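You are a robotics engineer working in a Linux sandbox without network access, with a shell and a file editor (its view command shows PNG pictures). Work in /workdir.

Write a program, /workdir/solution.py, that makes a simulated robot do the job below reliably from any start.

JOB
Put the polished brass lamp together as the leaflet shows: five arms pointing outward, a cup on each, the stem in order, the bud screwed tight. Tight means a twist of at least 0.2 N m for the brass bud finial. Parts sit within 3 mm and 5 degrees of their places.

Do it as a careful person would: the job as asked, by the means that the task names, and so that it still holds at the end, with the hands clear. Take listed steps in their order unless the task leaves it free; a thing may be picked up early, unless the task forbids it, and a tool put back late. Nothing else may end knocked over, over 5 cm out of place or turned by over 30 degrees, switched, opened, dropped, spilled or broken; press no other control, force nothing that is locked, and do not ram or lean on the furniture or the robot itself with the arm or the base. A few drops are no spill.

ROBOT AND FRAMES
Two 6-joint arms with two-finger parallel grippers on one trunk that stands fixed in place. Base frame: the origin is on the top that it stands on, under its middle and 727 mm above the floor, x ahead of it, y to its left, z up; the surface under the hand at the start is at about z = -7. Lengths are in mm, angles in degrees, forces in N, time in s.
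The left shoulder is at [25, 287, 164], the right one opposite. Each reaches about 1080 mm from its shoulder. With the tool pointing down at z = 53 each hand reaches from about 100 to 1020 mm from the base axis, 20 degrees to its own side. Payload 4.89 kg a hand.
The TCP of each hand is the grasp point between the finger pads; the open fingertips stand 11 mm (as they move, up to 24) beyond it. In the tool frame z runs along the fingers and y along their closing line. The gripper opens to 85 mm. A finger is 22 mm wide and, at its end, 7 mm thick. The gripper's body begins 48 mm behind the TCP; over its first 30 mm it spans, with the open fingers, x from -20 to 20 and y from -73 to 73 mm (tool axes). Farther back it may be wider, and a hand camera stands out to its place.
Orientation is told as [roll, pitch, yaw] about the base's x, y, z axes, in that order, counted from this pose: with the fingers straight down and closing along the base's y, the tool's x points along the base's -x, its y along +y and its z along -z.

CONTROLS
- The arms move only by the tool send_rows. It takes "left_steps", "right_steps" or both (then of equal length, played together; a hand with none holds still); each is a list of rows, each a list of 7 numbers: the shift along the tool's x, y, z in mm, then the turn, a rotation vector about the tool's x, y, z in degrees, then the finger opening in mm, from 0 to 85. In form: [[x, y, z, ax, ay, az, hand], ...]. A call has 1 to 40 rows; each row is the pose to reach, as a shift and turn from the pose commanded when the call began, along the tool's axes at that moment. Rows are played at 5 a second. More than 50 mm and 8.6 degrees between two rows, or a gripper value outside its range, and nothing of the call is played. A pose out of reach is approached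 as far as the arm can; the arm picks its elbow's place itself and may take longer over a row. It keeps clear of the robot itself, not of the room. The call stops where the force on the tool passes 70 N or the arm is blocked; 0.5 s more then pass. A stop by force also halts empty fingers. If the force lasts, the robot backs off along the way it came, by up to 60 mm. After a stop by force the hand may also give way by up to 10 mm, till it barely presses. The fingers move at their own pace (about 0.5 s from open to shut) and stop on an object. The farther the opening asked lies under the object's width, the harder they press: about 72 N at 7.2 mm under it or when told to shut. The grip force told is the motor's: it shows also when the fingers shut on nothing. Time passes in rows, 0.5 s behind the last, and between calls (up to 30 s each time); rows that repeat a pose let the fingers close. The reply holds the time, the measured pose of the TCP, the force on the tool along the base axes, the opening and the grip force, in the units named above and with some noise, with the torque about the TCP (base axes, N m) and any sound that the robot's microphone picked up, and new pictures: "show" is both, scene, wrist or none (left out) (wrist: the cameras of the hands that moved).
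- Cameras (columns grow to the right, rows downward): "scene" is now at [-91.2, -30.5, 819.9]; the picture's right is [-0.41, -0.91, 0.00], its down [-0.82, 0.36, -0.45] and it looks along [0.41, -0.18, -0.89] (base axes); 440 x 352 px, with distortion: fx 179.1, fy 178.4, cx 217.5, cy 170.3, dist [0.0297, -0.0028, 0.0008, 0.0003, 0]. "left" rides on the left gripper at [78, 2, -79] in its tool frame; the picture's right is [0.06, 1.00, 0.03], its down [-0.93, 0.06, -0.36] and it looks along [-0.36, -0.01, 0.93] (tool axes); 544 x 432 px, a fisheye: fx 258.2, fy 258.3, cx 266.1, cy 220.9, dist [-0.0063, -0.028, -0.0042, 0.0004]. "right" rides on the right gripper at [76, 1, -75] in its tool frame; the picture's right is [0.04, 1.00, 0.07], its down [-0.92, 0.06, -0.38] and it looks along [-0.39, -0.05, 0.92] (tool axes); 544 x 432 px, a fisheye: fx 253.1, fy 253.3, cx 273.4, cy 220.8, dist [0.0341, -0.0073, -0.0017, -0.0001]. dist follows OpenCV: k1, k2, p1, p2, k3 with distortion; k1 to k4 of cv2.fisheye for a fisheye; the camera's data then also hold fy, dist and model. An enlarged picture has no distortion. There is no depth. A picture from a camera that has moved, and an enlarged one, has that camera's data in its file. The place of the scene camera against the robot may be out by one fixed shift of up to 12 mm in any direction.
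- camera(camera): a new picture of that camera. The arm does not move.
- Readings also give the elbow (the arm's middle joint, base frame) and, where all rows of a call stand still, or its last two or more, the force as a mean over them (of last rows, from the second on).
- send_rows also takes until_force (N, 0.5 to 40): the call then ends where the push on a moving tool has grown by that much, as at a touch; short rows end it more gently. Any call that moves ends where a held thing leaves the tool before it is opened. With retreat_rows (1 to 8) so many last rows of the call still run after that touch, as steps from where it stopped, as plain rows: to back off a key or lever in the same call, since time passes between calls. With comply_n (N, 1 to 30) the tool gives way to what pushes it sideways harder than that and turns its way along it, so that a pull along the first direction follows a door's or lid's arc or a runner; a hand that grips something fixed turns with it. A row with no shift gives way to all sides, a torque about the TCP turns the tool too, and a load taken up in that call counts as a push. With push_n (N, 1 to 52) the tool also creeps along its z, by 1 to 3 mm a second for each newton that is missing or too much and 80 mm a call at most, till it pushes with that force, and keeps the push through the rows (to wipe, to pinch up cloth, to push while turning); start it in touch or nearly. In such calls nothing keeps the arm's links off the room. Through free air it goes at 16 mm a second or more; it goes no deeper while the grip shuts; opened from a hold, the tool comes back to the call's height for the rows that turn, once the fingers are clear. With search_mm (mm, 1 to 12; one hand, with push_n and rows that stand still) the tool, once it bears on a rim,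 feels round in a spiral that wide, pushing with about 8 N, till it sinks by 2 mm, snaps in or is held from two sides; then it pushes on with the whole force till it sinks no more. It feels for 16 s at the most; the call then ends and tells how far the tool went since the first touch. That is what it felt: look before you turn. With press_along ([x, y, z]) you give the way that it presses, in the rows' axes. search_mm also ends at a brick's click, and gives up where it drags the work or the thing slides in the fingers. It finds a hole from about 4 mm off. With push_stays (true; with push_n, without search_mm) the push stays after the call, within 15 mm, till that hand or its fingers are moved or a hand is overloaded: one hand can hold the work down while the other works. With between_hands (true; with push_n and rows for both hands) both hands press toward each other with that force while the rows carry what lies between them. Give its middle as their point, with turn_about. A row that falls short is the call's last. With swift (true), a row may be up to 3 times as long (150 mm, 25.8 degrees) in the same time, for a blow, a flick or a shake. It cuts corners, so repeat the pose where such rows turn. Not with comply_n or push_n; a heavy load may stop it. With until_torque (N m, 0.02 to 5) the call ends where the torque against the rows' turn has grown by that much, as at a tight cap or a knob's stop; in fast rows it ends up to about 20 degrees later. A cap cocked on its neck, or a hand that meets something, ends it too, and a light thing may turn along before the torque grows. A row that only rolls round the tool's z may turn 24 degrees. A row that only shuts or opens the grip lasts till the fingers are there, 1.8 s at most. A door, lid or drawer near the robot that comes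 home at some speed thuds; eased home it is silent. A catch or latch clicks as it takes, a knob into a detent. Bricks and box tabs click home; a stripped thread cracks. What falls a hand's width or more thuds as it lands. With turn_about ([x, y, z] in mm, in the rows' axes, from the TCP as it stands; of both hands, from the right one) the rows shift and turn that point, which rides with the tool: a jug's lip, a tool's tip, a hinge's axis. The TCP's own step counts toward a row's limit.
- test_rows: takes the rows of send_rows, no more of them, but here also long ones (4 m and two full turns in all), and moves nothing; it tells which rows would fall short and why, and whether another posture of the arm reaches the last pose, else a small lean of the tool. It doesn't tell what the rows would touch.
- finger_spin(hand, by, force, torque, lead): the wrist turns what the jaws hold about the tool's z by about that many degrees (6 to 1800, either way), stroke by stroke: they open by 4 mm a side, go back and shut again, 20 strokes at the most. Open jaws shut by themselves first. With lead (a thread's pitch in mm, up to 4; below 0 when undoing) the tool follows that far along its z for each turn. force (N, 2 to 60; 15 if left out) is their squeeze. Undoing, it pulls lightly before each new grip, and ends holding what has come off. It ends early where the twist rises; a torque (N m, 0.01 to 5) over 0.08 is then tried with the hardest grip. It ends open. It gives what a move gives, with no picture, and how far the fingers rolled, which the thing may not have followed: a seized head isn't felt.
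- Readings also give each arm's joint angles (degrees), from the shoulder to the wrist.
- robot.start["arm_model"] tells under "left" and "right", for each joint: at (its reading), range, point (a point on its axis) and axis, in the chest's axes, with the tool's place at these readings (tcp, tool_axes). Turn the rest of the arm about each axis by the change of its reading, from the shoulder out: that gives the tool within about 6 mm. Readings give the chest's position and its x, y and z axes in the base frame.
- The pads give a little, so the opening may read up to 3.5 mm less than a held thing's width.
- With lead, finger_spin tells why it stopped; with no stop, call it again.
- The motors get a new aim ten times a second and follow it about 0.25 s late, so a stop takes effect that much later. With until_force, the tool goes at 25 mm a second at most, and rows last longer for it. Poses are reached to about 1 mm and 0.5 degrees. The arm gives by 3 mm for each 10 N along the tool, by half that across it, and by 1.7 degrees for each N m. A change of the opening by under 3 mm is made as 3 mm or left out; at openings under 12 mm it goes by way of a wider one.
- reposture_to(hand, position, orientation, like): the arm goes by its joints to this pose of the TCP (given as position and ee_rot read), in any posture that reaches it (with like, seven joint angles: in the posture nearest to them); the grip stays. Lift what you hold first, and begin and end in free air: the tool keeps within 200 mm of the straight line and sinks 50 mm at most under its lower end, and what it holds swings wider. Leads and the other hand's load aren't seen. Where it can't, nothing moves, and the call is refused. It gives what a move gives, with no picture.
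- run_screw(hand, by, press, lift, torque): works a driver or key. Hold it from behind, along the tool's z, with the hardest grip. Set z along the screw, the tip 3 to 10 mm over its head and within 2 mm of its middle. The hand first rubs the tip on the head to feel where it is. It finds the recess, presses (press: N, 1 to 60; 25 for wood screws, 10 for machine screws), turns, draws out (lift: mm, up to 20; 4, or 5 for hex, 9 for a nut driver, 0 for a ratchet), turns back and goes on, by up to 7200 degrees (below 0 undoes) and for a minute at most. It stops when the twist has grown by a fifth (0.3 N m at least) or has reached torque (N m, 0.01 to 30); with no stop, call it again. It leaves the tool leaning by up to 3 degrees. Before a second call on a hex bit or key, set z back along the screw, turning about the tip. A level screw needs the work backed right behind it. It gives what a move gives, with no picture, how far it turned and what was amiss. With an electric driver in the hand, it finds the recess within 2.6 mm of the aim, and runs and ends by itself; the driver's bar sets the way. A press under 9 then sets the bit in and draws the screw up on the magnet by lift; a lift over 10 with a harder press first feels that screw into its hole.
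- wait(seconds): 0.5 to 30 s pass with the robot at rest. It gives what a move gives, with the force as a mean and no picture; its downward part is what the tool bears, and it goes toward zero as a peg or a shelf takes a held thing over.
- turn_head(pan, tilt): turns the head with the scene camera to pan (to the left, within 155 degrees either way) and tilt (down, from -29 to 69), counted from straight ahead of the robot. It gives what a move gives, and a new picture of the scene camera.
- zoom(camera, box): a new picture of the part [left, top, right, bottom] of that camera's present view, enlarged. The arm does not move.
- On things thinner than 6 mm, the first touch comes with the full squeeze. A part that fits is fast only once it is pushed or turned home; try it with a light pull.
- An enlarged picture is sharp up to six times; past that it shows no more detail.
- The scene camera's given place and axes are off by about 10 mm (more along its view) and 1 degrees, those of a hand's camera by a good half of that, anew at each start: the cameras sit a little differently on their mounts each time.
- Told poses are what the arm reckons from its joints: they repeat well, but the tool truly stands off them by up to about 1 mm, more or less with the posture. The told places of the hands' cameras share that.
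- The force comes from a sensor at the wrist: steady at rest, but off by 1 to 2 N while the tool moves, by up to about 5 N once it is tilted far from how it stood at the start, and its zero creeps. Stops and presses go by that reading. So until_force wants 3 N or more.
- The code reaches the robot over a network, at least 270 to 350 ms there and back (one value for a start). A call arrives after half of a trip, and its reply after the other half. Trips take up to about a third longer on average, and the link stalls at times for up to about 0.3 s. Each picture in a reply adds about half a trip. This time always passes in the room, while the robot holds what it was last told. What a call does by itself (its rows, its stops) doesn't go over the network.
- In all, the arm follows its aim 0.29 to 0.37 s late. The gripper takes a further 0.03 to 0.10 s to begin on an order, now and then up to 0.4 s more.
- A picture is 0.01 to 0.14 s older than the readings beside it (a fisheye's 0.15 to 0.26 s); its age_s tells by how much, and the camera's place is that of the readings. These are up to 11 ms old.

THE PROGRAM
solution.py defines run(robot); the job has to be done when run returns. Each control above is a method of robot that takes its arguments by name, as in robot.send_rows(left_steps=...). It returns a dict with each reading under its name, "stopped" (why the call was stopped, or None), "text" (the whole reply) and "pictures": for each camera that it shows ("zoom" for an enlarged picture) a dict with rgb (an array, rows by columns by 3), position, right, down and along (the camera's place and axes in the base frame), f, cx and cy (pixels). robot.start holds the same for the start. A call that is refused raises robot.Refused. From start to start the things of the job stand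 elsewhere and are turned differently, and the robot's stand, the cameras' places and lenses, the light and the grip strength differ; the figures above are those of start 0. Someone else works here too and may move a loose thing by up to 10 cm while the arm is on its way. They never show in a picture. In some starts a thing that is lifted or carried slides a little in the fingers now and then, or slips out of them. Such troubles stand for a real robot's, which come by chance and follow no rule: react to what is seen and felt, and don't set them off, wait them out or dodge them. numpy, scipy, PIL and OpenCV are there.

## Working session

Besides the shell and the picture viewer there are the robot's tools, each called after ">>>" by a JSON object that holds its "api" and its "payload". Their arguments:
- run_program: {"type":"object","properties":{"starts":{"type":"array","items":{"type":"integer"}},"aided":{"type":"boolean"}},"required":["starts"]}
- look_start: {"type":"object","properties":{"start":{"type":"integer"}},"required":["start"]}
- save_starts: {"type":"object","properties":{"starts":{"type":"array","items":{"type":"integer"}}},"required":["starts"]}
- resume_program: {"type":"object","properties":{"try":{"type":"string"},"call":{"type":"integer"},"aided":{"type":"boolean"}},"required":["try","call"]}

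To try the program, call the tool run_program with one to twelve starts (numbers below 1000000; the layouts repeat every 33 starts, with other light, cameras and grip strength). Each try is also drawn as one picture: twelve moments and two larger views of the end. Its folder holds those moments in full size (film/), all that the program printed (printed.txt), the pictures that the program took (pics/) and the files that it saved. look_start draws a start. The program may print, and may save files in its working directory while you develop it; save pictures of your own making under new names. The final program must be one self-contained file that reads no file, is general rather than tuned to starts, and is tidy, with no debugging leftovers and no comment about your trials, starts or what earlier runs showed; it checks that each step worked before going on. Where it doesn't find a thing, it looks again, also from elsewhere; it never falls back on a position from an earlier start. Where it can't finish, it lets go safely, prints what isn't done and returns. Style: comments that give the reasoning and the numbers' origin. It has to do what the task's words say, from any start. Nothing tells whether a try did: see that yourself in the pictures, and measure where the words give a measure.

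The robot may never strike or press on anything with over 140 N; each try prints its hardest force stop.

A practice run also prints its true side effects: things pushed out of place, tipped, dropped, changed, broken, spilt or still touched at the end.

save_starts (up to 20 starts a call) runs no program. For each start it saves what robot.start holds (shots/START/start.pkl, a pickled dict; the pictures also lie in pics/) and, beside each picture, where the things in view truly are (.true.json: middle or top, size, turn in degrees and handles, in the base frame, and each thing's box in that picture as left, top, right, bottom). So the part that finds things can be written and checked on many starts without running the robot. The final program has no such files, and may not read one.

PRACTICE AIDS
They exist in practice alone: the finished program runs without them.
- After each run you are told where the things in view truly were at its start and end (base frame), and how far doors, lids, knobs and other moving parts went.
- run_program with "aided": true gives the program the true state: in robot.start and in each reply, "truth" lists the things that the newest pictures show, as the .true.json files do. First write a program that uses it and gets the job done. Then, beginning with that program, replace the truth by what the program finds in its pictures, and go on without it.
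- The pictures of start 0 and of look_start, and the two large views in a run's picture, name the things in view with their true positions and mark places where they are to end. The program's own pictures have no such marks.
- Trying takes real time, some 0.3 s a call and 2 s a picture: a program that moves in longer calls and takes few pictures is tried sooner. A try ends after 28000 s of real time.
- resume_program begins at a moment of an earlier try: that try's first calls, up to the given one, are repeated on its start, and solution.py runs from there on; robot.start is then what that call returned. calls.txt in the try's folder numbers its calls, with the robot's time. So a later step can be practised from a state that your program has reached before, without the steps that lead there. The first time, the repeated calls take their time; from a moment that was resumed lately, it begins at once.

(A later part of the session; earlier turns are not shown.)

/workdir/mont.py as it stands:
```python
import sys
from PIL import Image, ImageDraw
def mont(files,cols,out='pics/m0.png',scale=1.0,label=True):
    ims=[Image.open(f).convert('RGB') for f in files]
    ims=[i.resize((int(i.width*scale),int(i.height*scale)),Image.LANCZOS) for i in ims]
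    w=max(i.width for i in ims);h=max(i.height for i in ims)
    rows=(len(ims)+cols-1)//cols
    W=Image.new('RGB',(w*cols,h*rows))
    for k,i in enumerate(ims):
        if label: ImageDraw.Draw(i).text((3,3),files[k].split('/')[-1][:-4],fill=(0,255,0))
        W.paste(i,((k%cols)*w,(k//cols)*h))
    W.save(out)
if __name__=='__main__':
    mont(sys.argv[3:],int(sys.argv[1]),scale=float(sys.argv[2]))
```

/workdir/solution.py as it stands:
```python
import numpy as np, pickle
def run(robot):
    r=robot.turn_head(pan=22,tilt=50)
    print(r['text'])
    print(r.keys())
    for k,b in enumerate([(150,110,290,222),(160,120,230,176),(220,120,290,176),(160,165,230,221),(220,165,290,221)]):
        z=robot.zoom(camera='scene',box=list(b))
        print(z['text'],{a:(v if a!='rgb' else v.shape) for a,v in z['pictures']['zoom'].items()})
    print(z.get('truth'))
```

View /workdir/pics/m0.png

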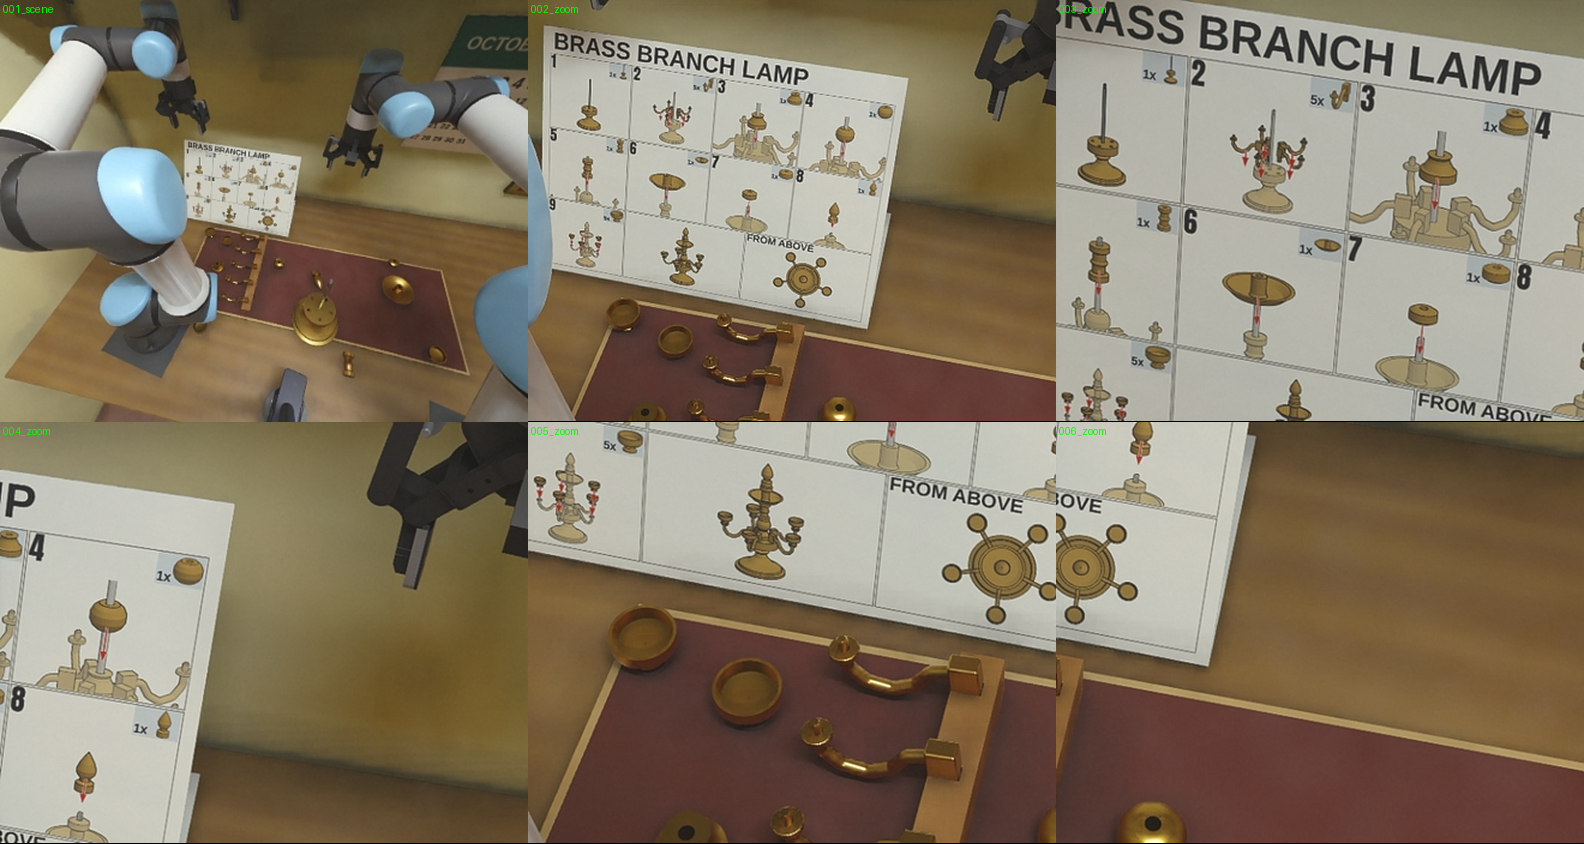

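```bash
mkdir -p /workdir/dev; cd /workdir; cat > dev/base0.py <<'E'
import numpy as np, cv2, pickle, time
from scipy.spatial.transform import Rotation as Rot
R0=np.diag([-1.,1.,-1.]); Z=np.array([0,0,1.])
def rot(v): return Rot.from_rotvec(np.asarray(v,float),degrees=True).as_matrix()
def rotvec(R): return Rot.from_matrix(R).as_rotvec(degrees=True)
def pose(p,R):
    T=np.eye(4);T[:3,:3]=R;T[:3,3]=p;return T
def tool(p,yaw=0,tilt=0):
    # tilt>0: camera side goes up
    return pose(p,rot([0,0,yaw])@rot([0,tilt,0])@R0)
class Bot:
    def __init__(s,robot):
        s.r=robot;s.last=robot.start;s.gap={'left':85,'right':85};s.log=[]
    def call(s,name,**k):
        r=getattr(s.r,name)(**k)
        if 'left_position' in r: s.last=r
        if r.get('stopped'): print('STOP',name,r['stopped'])
        return r
    def T(s,h):
        return pose(s.last[h+'_position'],Rot.from_euler('xyz',s.last[h+'_ee_rot'],degrees=True).as_matrix()@R0)
    def move(s,h,T,gap=None,step=45,ang=8,hold=0,**k):
        if gap is not None: s.gap[h]=gap
        while True:
            T0=s.T(h);D=np.linalg.inv(T0)@T;v=rotvec(D[:3,:3]);p=D[:3,3]
            n=max(1,int(np.ceil(max(np.linalg.norm(p)/step,np.linalg.norm(v)/ang))))
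            rows=[[*(p*i/n),*(v*i/n),s.gap[h]] for i in range(1,n+1)]
            rows+=rows[-1:]*hold
            r=s.call('send_rows',**{h+'_steps':[[float(x) for x in q] for q in rows[:40]]},**k)
            if n<=40 or r['stopped']: return r
    def grip(s,h,gap):
        s.gap[h]=gap
        return s.call('send_rows',**{h+'_steps':[[0,0,0,0,0,0,gap]]*2})
    def cam(s,h):
        p=s.r.start['pictures'][h] if not hasattr(s,'st') else s.st['pictures'][h]
        st=s.r.start if not hasattr(s,'st') else s.st
        C=pose(p['position'],np.c_[p['right'],p['down'],p['along']])
        if h=='scene': return C,p
        T0=pose(st[h+'_position'],Rot.from_euler('xyz',st[h+'_ee_rot'],degrees=True).as_matrix()@R0)
        return s.T(h)@np.linalg.inv(T0)@C,p
    def zoom(s,h,P,rad,tag=''):
        C,p=s.cam(h);q=(np.asarray(P,float)-C[:3,3])@C[:3,:3]
        th=np.arctan2(np.hypot(q[0],q[1]),q[2]);r=th if h!='scene' else np.tan(th)
        u=p['cx']+p['f']*r*q[0]/np.hypot(q[0],q[1]);v=p['cy']+p['f']*r*q[1]/np.hypot(q[0],q[1])
        H,W=p['rgb'].shape[:2]
        b=p['f']*rad/np.linalg.norm(q);a=b*W/H
        box=[max(0,u-a),max(0,v-b),min(W,u+a),min(H,v+b)]
        try: r=s.call('zoom',camera=h,box=[int(round(x)) for x in box])
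        except s.r.Refused as e: print('refused',e,box);return
        z=r['pictures']['zoom']
        s.log.append(dict(tag=tag,hand=h,T=s.T(h) if h!='scene' else None,pic=z,box=box,truth=r.get('truth'),TL=s.T('left'),TR=s.T('right')))
        return z
    def snap(s,h,tag=''):
        r=s.call('camera',camera=h);z=r['pictures'][h]
        s.log.append(dict(tag=tag,hand=h,T=s.T(h) if h!='scene' else None,pic=z,truth=r.get('truth'),TL=s.T('left'),TR=s.T('right')))
        return r
    def say(s,h,tag=''):
        l=s.last;print(tag,l['time'],l[h+'_position'],l[h+'_ee_rot'],'F',l[h+'_ft_force'],'M',l[h+'_wrist_torque'],'gap',l[h+'_finger_gap'],l[h+'_finger_force'],'q',l[h+'_joint angles'])
    def save(s): pickle.dump(s.log,open('log.pkl','wb'))
E
cat > dev/e1.py <<'E'
def run(robot):
    b=Bot(robot);t=time.time()
    b.move('right',tool([400,-19,330],180-10,0));b.say('right')
    b.move('right',tool([330,-19,200],170,0));b.say('right')
    r=b.snap('right');print([x for x in r['truth'] if 'bud' in x['name']])
    b.zoom('right',[235,-19,100],60)
    b.move('right',tool([400,-19,330],170,0))
    b.move('right',tool([235,-150,330],90,0));b.say('right')
    b.move('right',tool([235,-110,140],90,0));b.say('right')
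    b.snap('right')
    b.zoom('right',[235,-19,100],50)
    b.zoom('right',[235,-19,60],90)
    b.zoom('right',[157,-127,13],40)
    b.zoom('right',[414,-237,24],55)
    b.move('right',tool([235,-110,310],90,0))
    b.move('right',tool([235,-19,310],90,0))
    b.zoom('right',[235,-19,265],25)
    b.move('right',tool([235,58,310],90,0))
    r=b.snap('right');print([x for x in r['truth'] if 'bud' in x['name']])
    b.zoom('right',[235,-19,100],50)
    b.move('right',tool([380,0,310],90,0))
    b.move('right',tool([380,50,90],90,0))
    r=b.snap('right');print([x for x in r['truth'] if 'bud' in x['name']])
    b.zoom('right',[365,135,21],30)
    b.zoom('right',[365,10,21],50)
    b.move('right',tool([414,-237,90],90,0))
    b.zoom('right',[414,-237,24],55)
    b.zoom('right',[515,-224,15],30)
    b.move('right',tool([414,-237,330],90,0))
    b.move('left',tool([330,380,330],0,0))
    b.move('left',tool([330,380,100],0,0));b.say('left')
    b.snap('left')
    b.zoom('left',[288,328,20],30)
    b.zoom('left',[241,434,14],30)
    b.zoom('left',[383,338,20],30)
    b.zoom('left',[307,237,44],50)
    b.save();print(time.time()-t)
E
cat dev/base0.py dev/e1.py > solution.py
```

```text
(no output)
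```

>>> {"api": "run_program", "payload": {"starts": [1], "aided": true}}

```text
start 1: the program ran to its end; ended at 43 s after 34 calls; force stops 0; side effects: none; picture: runs/005_start1/film.png
truly, at the start (base frame, mm): branch lamp foot middle [235.0, -19.0, 140.0], turned -75.0 degrees; brass lamp arm middle [197.0, 221.0, 44.0], turned 98.0 degrees; brass lamp arm middle [252.0, 229.0, 44.0], turned 98.0 degrees; brass lamp arm middle [307.0, 237.0, 44.0], turned 98.0 degrees; brass lamp arm middle [363.0, 245.0, 44.0], turned 98.0 degrees; brass lamp arm middle [418.0, 253.0, 44.0], turned 98.0 degrees; small oil cup middle [98.0, 286.0, 11.0], turned 32.0 degrees; small oil cup middle [262.0, -335.0, 20.0], turned 30.0 degrees; small oil cup middle [396.0, 412.0, 20.0], turned 56.0 degrees; small oil cup middle [241.0, 434.0, 14.0], turned 118.0 degrees; small oil cup middle [383.0, 338.0, 20.0], turned -146.0 degrees; brass bell piece middle [288.0, 328.0, 20.0], turned 160.0 degrees; brass ball piece middle [365.0, 135.0, 21.0], turned 49.0 degrees; brass column middle [157.0, -127.0, 13.0], turned 98.0 degrees; large oil bowl middle [414.0, -237.0, 24.0], turned 22.0 degrees; brass collar middle [515.0, -224.0, 15.0], turned -91.0 degrees
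truly, at the end (base frame, mm): branch lamp foot middle [235.0, -19.0, 140.0], turned -75.0 degrees; brass lamp arm middle [197.0, 221.0, 44.0], turned 98.0 degrees; brass lamp arm middle [252.0, 229.0, 44.0], turned 98.0 degrees; brass lamp arm middle [307.0, 237.0, 44.0], turned 98.0 degrees; brass lamp arm middle [363.0, 245.0, 44.0], turned 98.0 degrees; brass lamp arm middle [418.0, 253.0, 44.0], turned 98.0 degrees; small oil cup middle [98.0, 286.0, 11.0], turned 32.0 degrees; small oil cup middle [262.0, -335.0, 20.0], turned 30.0 degrees; small oil cup middle [396.0, 412.0, 20.0], turned 56.0 degrees; small oil cup middle [241.0, 434.0, 14.0], turned 118.0 degrees; small oil cup middle [383.0, 338.0, 20.0], turned -146.0 degrees; brass bell piece middle [288.0, 328.0, 20.0], turned 160.0 degrees; brass ball piece middle [365.0, 135.0, 21.0], turned 49.0 degrees; brass column middle [157.0, -127.0, 13.0], turned 98.0 degrees; large oil bowl middle [414.0, -237.0, 24.0], turned 22.0 degrees; brass collar middle [515.0, -224.0, 15.0], turned -91.0 degrees
 5.3 [399.8, -18.4, 330.3] [-0.2, 0.1, 169.9] F [0.4, -0.8, -0.6] M [0.11, 0.07, -0.01] gap 85.1 0.0 q [35.0, 2.2, 0.0, 90.3, 92.7, 89.9, -134.9]
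 7.1 [329.9, -19.8, 200.0] [0.1, -0.1, 169.9] F [0.5, -0.5, -0.1] M [0.05, 0.09, 0.0] gap 85.1 0.1 q [39.9, 0.1, 0.0, 111.9, 111.8, 90.0, -130.0]
[]
 13.3 [234.6, -149.5, 329.9] [-0.2, 0.1, 89.8] F [0.9, -0.5, 0.2] M [0.09, 0.13, -0.01] gap 85.1 0.0 q [32.7, -27.8, 0.0, 113.1, 85.5, 90.2, -57.1]
 15.3 [234.1, -110.7, 139.8] [0.3, 0.1, 90.2] F [0.8, -1.2, -0.4] M [0.18, 0.12, 0.0] gap 85.1 0.0 q [38.4, -15.3, 0.0, 134.6, 119.0, 89.9, -51.9]
[]
[]
 40.3 [329.2, 379.7, 100.8] [0.0, 0.0, -0.1] F [0.4, 0.2, 0.1] M [-0.02, 0.06, 0.01] gap 85.1 0.0 q [-21.0, -28.6, 0.0, 148.3, 119.6, 90.0, -21.2]
41.145663022994995
```

```bash
cd /workdir; ls runs/005_start1 runs/005_start1/pics/*.png; F=($(ls runs/005_start1/pics/*.png | grep -v 000_)); python3 mont.py 3 1 ${F[@]:0:9}; cp pics/m0.png pics/m1.png;  python3 mont.py 3 1 ${F[@]:9:12}
```

```text
runs/005_start1/pics/000_left.png
runs/005_start1/pics/000_right.png
runs/005_start1/pics/000_scene.png
runs/005_start1/pics/004_right.png
runs/005_start1/pics/005_zoom.png
runs/005_start1/pics/010_right.png
runs/005_start1/pics/011_zoom.png
runs/005_start1/pics/012_zoom.png
runs/005_start1/pics/013_zoom.png
runs/005_start1/pics/014_zoom.png
runs/005_start1/pics/018_zoom.png
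runs/005_start1/pics/020_right.png
runs/005_start1/pics/021_zoom.png
runs/005_start1/pics/025_right.png
runs/005_start1/pics/026_zoom.png
runs/005_start1/pics/027_zoom.png
runs/005_start1/pics/030_zoom.png
runs/005_start1/pics/031_zoom.png
runs/005_start1/pics/036_left.png
runs/005_start1/pics/037_zoom.png
runs/005_start1/pics/038_zoom.png
runs/005_start1/pics/039_zoom.png
runs/005_start1/pics/040_zoom.png

runs/005_start1:
calls.txt
film
film.png
log.pkl
pics
printed.txt
solution.py
```

View /workdir/pics/m1.png

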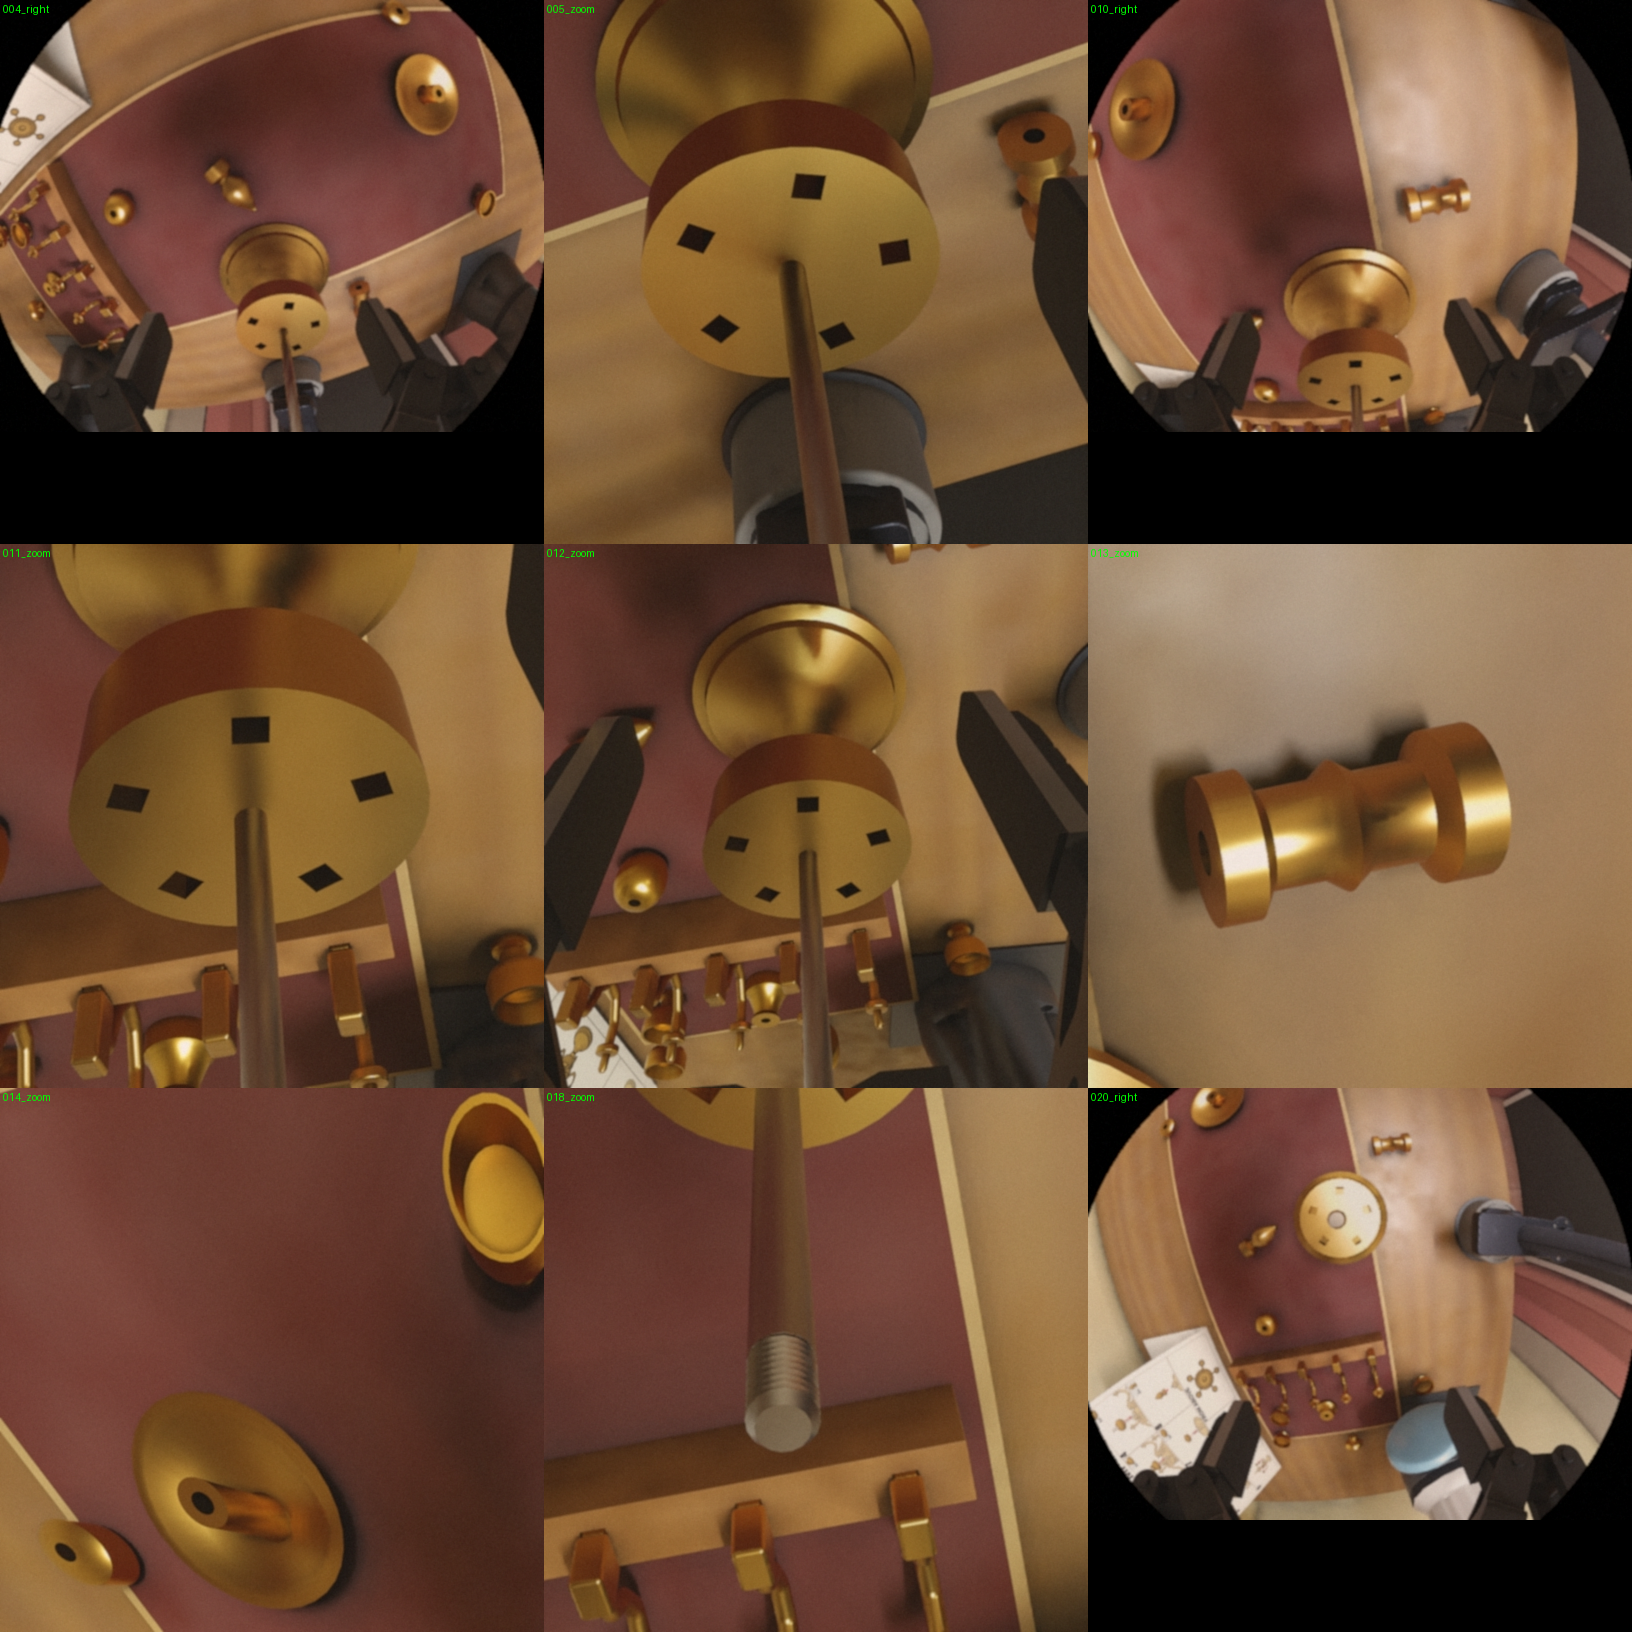

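View /workdir/pics/m0.png

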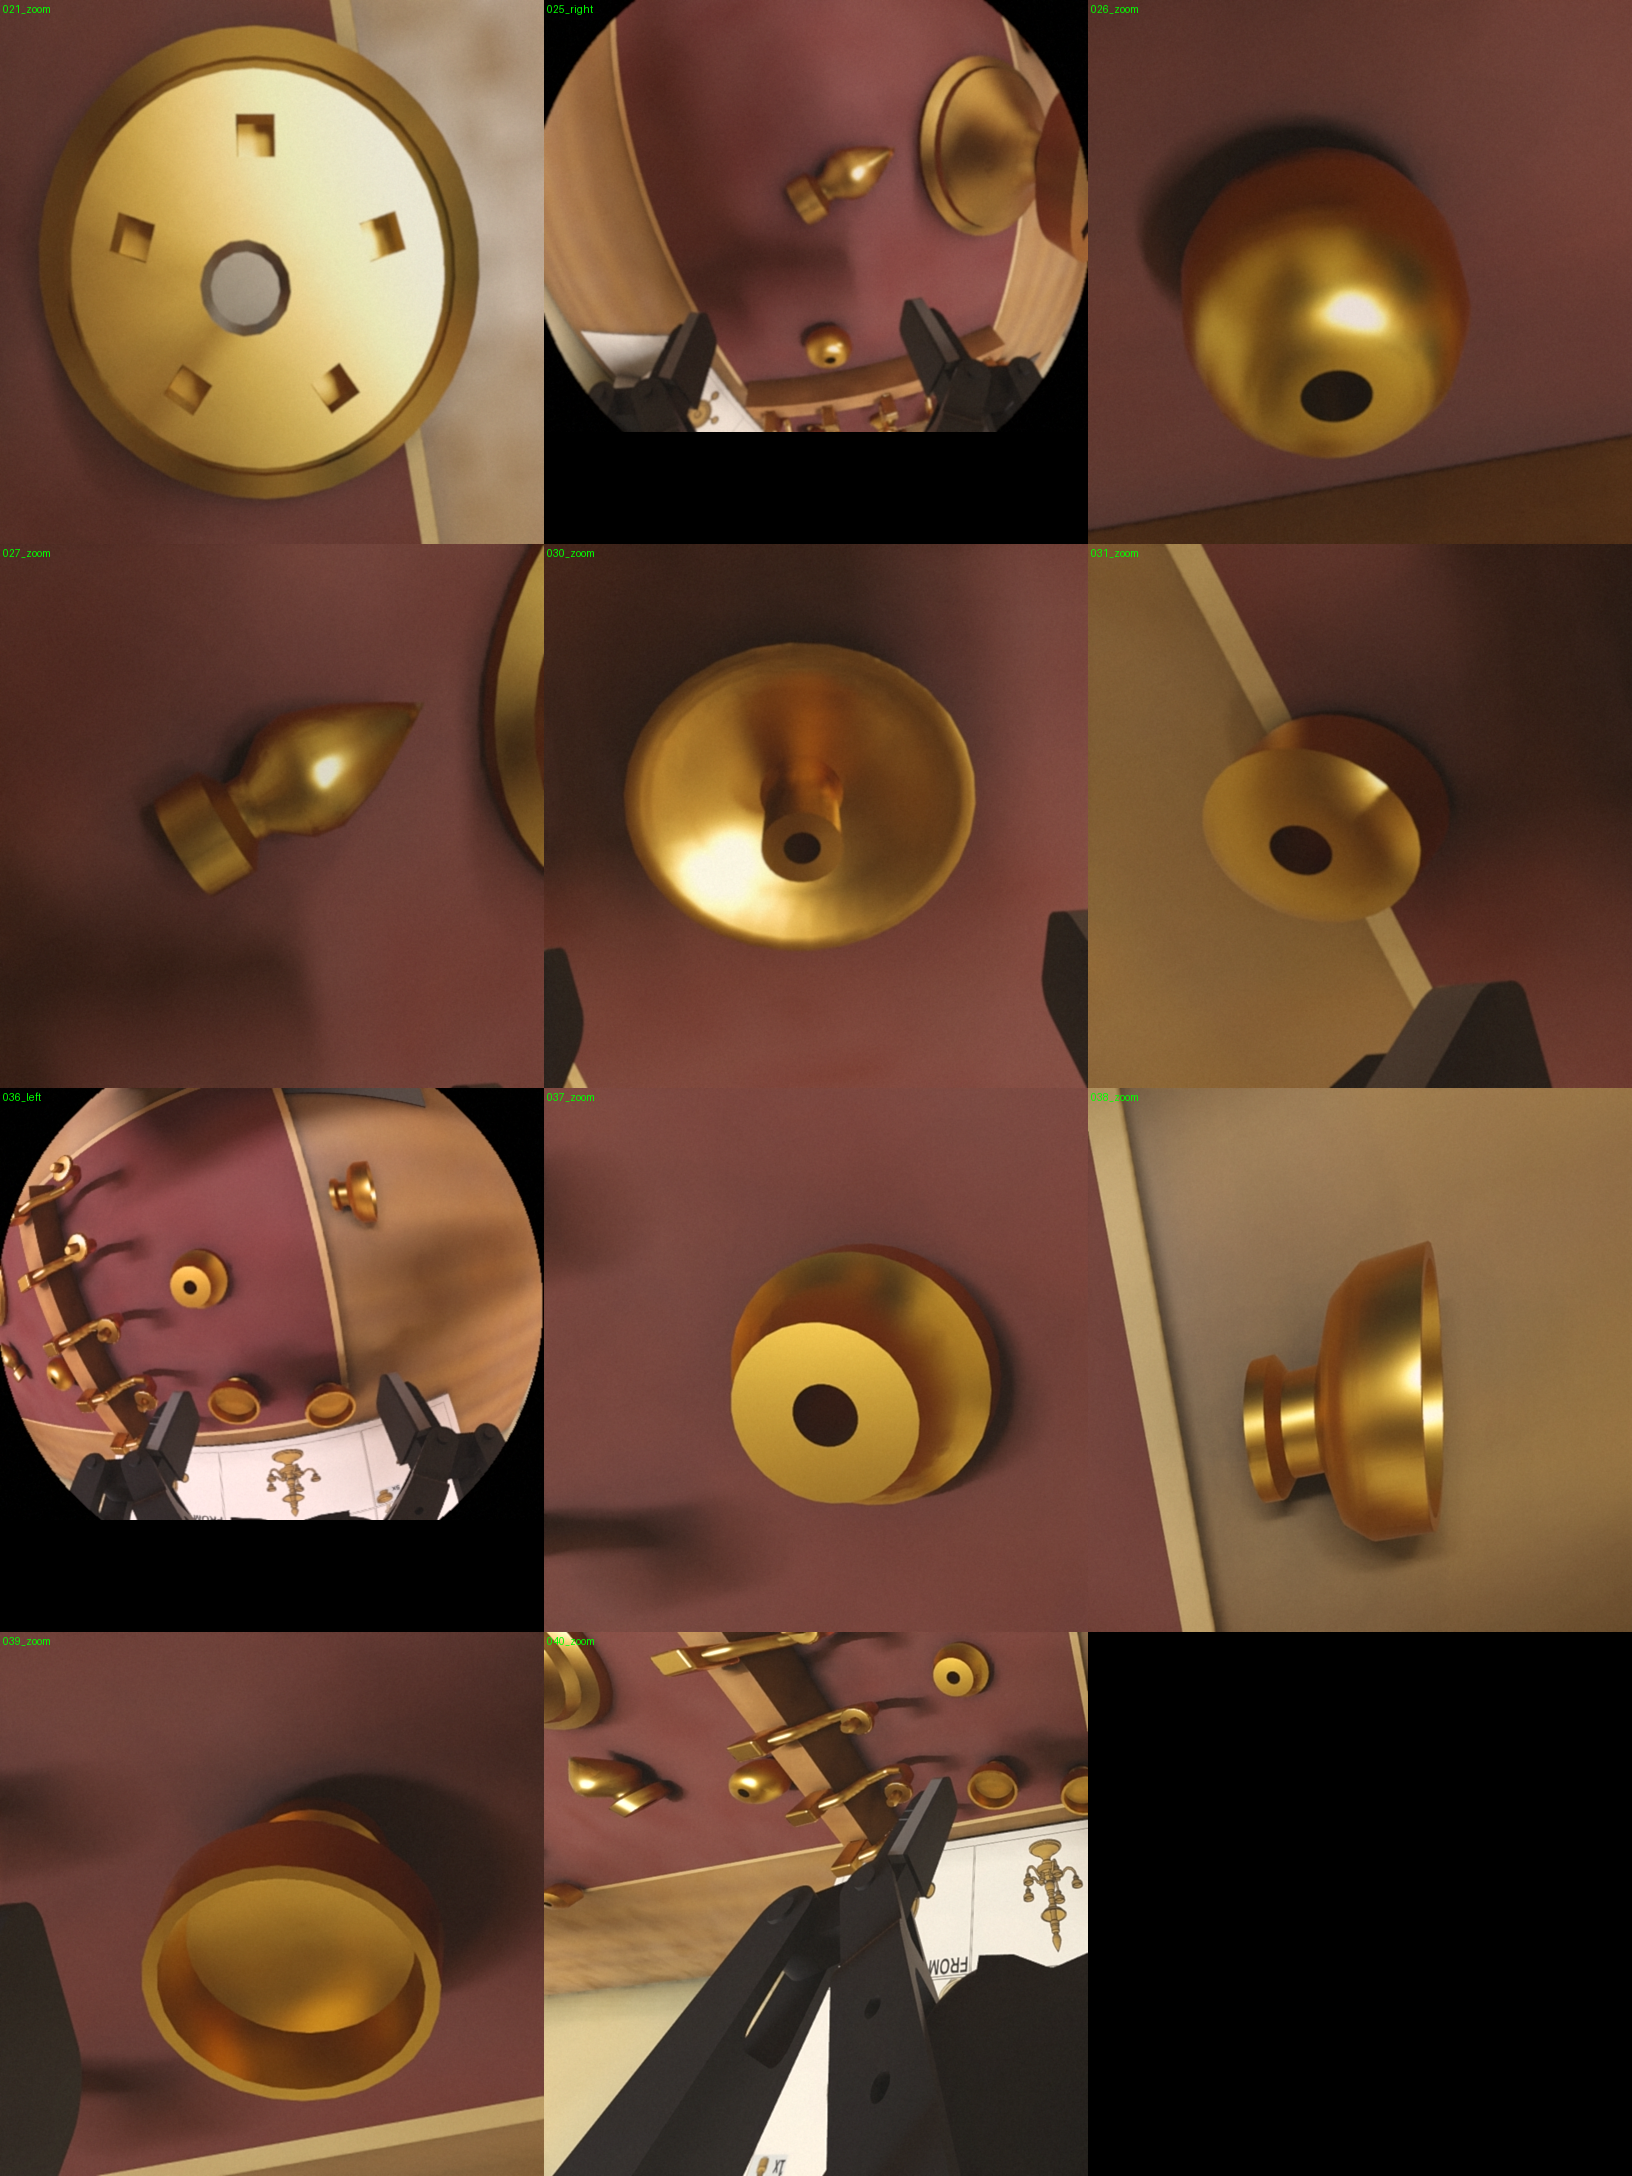

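View /workdir/runs/005_start1/film.png

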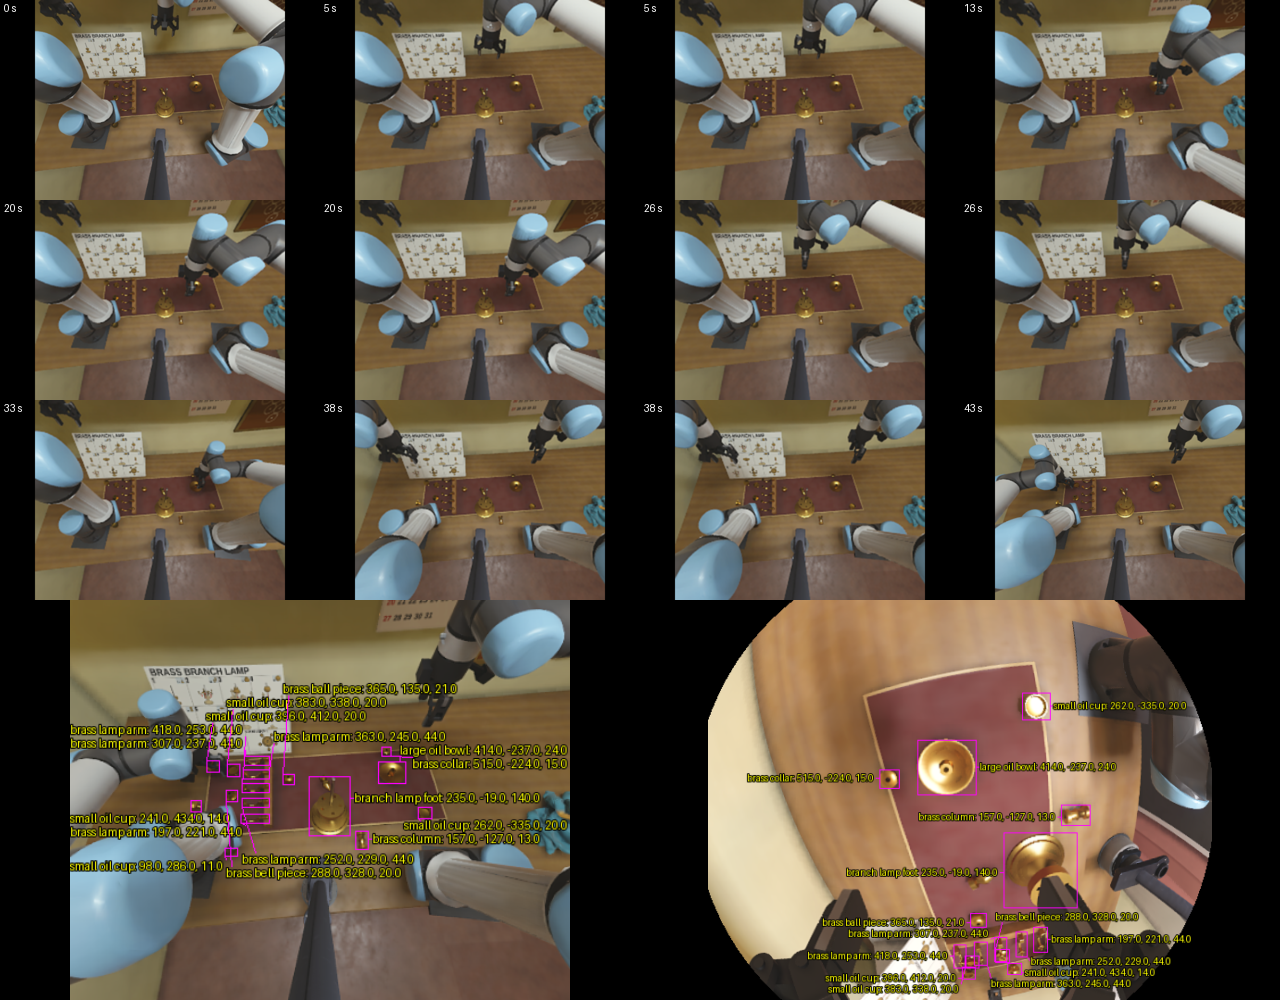

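```bash
cd /workdir; cat > dev/e2.py <<'E'
def run(robot):
    b=Bot(robot);t=time.time()
    b.move('right',tool([430,-100,385],90,0))
    LV=tool([430,100,400],-90,-55)
    def show(name,xy,z,yaw,open_,syaw=90,dz=25,rad=36,away=False):
        if away: b.move('left',tool([430,493,400],-60,0))
        b.move('right',tool([*xy,340],yaw,0),gap=open_)
        b.move('right',tool([*xy,z+40],yaw,0))
        b.move('right',tool([*xy,z],yaw,0),step=15);b.say('right',name+' down')
        b.grip('right',0);b.say('right',name+' grip')
        b.move('right',tool([*xy,z+30],yaw,0),step=10)
        b.move('right',tool([*xy,385],yaw,0));b.say('right',name+' up')
        b.move('right',tool([430,-10,400],syaw,0))
        b.move('left',LV)
        b.zoom('left',[430,-10,400-dz],rad,name+' side')
        if name in('bell','arm'): b.zoom('right',[430,-10,400-dz],rad,name+' own')
        if name=='arm':
            b.move('right',tool([430,-10,400],-90+180,0))
            b.zoom('left',[430,-10,400-dz],40,name+' front')
            b.move('right',tool([430,-10,400],0,0))
            b.zoom('left',[430,-10,400-dz],25,name+' peg')
            b.zoom('left',[500,-10,400-dz],25,name+' pin')
        b.move('right',tool([430,-10,500],syaw,0))
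        b.zoom('left',[430,-10,500-dz],rad,name+' under')
        b.move('right',tool([430,-60,400],90,0))
        if away: b.move('left',tool([430,493,400],-60,0))
        b.move('right',tool([*xy,385],yaw,0))
        b.move('right',tool([*xy,z+30],yaw,0))
        b.move('right',tool([*xy,z+0.5],yaw,0),step=10,until_force=10);b.say('right',name+' back')
        b.grip('right',open_)
        b.move('right',tool([*xy,340],yaw,0))
    show('column',[317,-259],60+17,90,55,dz=42,rad=40)
    show('bowl',[420,-350],42+15,90,45,dz=32,rad=48)
    show('collar',[197,1],24+15,90,55,dz=24,rad=25,away=True)
    show('ball',[206,98],22+18,90,55,dz=18,rad=28,away=True)
    show('bell',[355,140],34+17,20,50,dz=30,rad=28,away=True)
    show('cup',[412,386-0],34+16,90,55,dz=30,rad=28,away=True) if 0 else None
    show('cup',[285,304],34+16,90,55,dz=30,rad=28,away=True)
    show('arm',[415+1.3,232-36],72,92,40,syaw=0,dz=28,rad=75,away=True)
    b.move('right',tool([430,-80,300],0,0),gap=85)
    b.move('left',LV)
    b.zoom('left',[400,-80,390],130,'hand side')
    b.move('right',tool([430,-80,300],90,0))
    b.zoom('left',[430,-80,390],130,'hand back')
    b.grip('right',40)
    b.zoom('left',[430,-80,390],130,'hand back 40')
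    b.move('right',tool([430,-110,300],-90,0),gap=10)
    b.zoom('left',[430,-80,390],130,'hand front 10')
    b.save();print(time.time()-t)
E
cat dev/base0.py dev/e2.py > solution.py
```

```text
(no output)
```

>>> {"api": "run_program", "payload": {"starts": [2], "aided": true}}

```text
start 2: the program ran to its end; ended at 286 s after 146 calls; force stops 0; side effects: none; picture: runs/006_start2/film.png
truly, at the start (base frame, mm): branch lamp foot middle [325.0, -5.0, 142.0], turned -80.0 degrees; brass lamp arm middle [192.0, 223.0, 45.0], turned 92.0 degrees; brass lamp arm middle [248.0, 225.0, 45.0], turned 92.0 degrees; brass lamp arm middle [304.0, 227.0, 45.0], turned 92.0 degrees; brass lamp arm middle [360.0, 230.0, 45.0], turned 92.0 degrees; brass lamp arm middle [415.0, 232.0, 45.0], turned 92.0 degrees; small oil cup middle [75.0, 297.0, 12.0], turned 157.0 degrees; small oil cup middle [193.0, -368.0, 21.0], turned 28.0 degrees; small oil cup middle [326.0, 403.0, 21.0], turned 21.0 degrees; small oil cup middle [412.0, 386.0, 21.0], turned 26.0 degrees; small oil cup middle [285.0, 304.0, 21.0], turned -112.0 degrees; brass bell piece middle [355.0, 140.0, 21.0], turned 52.0 degrees; brass ball piece middle [206.0, 98.0, 22.0], turned 131.0 degrees; brass column middle [317.0, -259.0, 34.0], turned 131.0 degrees; large oil bowl middle [420.0, -350.0, 25.0], turned -98.0 degrees; brass collar middle [197.0, 1.0, 16.0], turned -13.0 degrees
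truly, at the end (base frame, mm): branch lamp foot middle [325.0, -5.0, 142.0], turned -80.0 degrees; brass lamp arm middle [192.0, 223.0, 45.0], turned 92.0 degrees; brass lamp arm middle [248.0, 225.0, 45.0], turned 92.0 degrees; brass lamp arm middle [304.0, 227.0, 45.0], turned 92.0 degrees; brass lamp arm middle [360.0, 230.0, 45.0], turned 92.0 degrees; brass lamp arm middle [415.0, 232.0, 46.0], turned 92.0 degrees; small oil cup middle [193.0, -368.0, 21.0], turned 28.0 degrees; small oil cup middle [326.0, 403.0, 21.0], turned 21.0 degrees; small oil cup middle [412.0, 386.0, 21.0], turned 26.0 degrees; small oil cup middle [283.0, 305.0, 21.0], turned -114.0 degrees; brass bell piece middle [355.0, 140.0, 21.0], turned 52.0 degrees; brass ball piece middle [206.0, 97.0, 22.0], turned 131.0 degrees; brass column middle [317.0, -259.0, 34.0], turned 131.0 degrees; large oil bowl middle [420.0, -350.0, 25.0], turned -98.0 degrees; brass collar middle [197.0, 1.0, 16.0], turned -12.0 degrees; brass bud finial middle [132.0, -72.0, 14.0], turned 178.0 degrees
 -0.01] gap 50.0 0.0 q [50.0, 29.2, 0.0, 98.0, 127.6, 90.0, 30.2]
bell grip 154.1 [355.4, 140.2, 58.1] [-0.1, -0.2, 19.8] F [-0.3, -3.0, 16.6] M [-0.06, 0.07, -0.04] gap 0.0 84.3 q [50.0, 29.0, 0.0, 98.0, 127.1, 90.2, 30.2]
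STOP send_rows stopped in row 3 (right hand): the held thing left the tool; the commanded pose is now the measured one
bell up 157.9 [354.5, 140.0, 385.1] [0.1, 0.3, 19.8] F [0.1, 0.0, -0.7] M [-0.01, 0.0, -0.02] gap 0.0 75.5 q [50.0, 18.1, 0.0, 63.2, 81.1, 89.8, 30.2]
STOP send_rows stopped in row 3 (right hand): the arm was blocked (forearm on something outside); the commanded pose is now the measured one
STOP send_rows stopped in row 3 (right hand): the force on the tool changed by as much as was asked; the commanded pose now lies on the row's line, as far along as the tool got
bell back 178.3 [355.0, 140.0, 58.2] [0.1, 0.0, 19.9] F [0.0, -0.5, 0.8] M [0.03, -0.04, -0.01] gap 0.0 84.7 q [50.0, 28.9, 0.0, 98.1, 127.0, 89.9, 30.1]
cup down 189.9 [284.2, 305.6, 97.0] [0.4, -0.4, 89.8] F [-0.2, -0.1, 0.3] M [0.01, -0.04, 0.03] gap 55.2 0.5 q [62.5, 41.5, 0.0, 70.0, 111.7, 89.5, -27.3]
cup grip 191.7 [284.2, 305.6, 96.9] [0.4, -0.4, 89.8] F [0.2, -0.5, 0.3] M [0.07, 0.01, 0.02] gap 0.0 75.5 q [62.5, 41.5, 0.0, 70.0, 111.7, 89.5, -27.3]
cup up 195.5 [284.6, 303.9, 384.7] [-0.1, -0.1, 89.7] F [-0.3, 0.0, -0.7] M [-0.04, -0.05, 0.0] gap 0.0 75.9 q [62.6, 41.3, 0.0, 27.2, 68.6, 90.1, -27.1]
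STOP send_rows stopped in row 3 (right hand): the arm was blocked (forearm on something outside); the commanded pose is now the measured one
cup back 216.2 [284.9, 303.7, 50.3] [0.1, -0.3, 89.7] F [0.0, 0.2, 0.0] M [-0.05, -0.02, -0.01] gap 0.0 74.8 q [62.5, 44.1, 0.0, 72.8, 117.1, 89.8, -27.2]
arm down 226.8 [416.6, 196.3, 71.8] [-0.2, -0.2, 92.0] F [-0.2, -0.1, 0.0] M [0.01, -0.05, 0.01] gap 40.0 0.1 q [49.1, 37.0, 0.0, 82.1, 119.3, 90.0, -42.9]
arm grip 228.6 [416.7, 196.3, 71.9] [-0.2, 0.2, 92.1] F [0.7, -0.7, 0.7] M [0.04, 0.01, 0.06] gap 12.0 94.7 q [49.2, 37.1, 0.0, 81.8, 118.9, 90.3, -43.0]
arm up 232.8 [416.2, 194.2, 384.5] [0.1, -0.2, 91.8] F [0.0, 0.3, -1.8] M [-0.1, 0.0, -0.03] gap 12.0 94.9 q [48.9, 30.7, 0.0, 45.0, 75.8, 89.8, -42.9]
STOP send_rows stopped in row 3 (right hand): the arm was blocked (forearm on something outside); the commanded pose is now the measured one
arm back 263.2 [416.6, 196.5, 72.6] [0.0, 0.2, 92.0] F [-0.1, 1.5, 0.6] M [0.03, -0.03, 0.02] gap 12.0 94.8 q [49.1, 37.1, 0.0, 81.6, 118.5, 90.1, -42.9]
276.49573278427124
```

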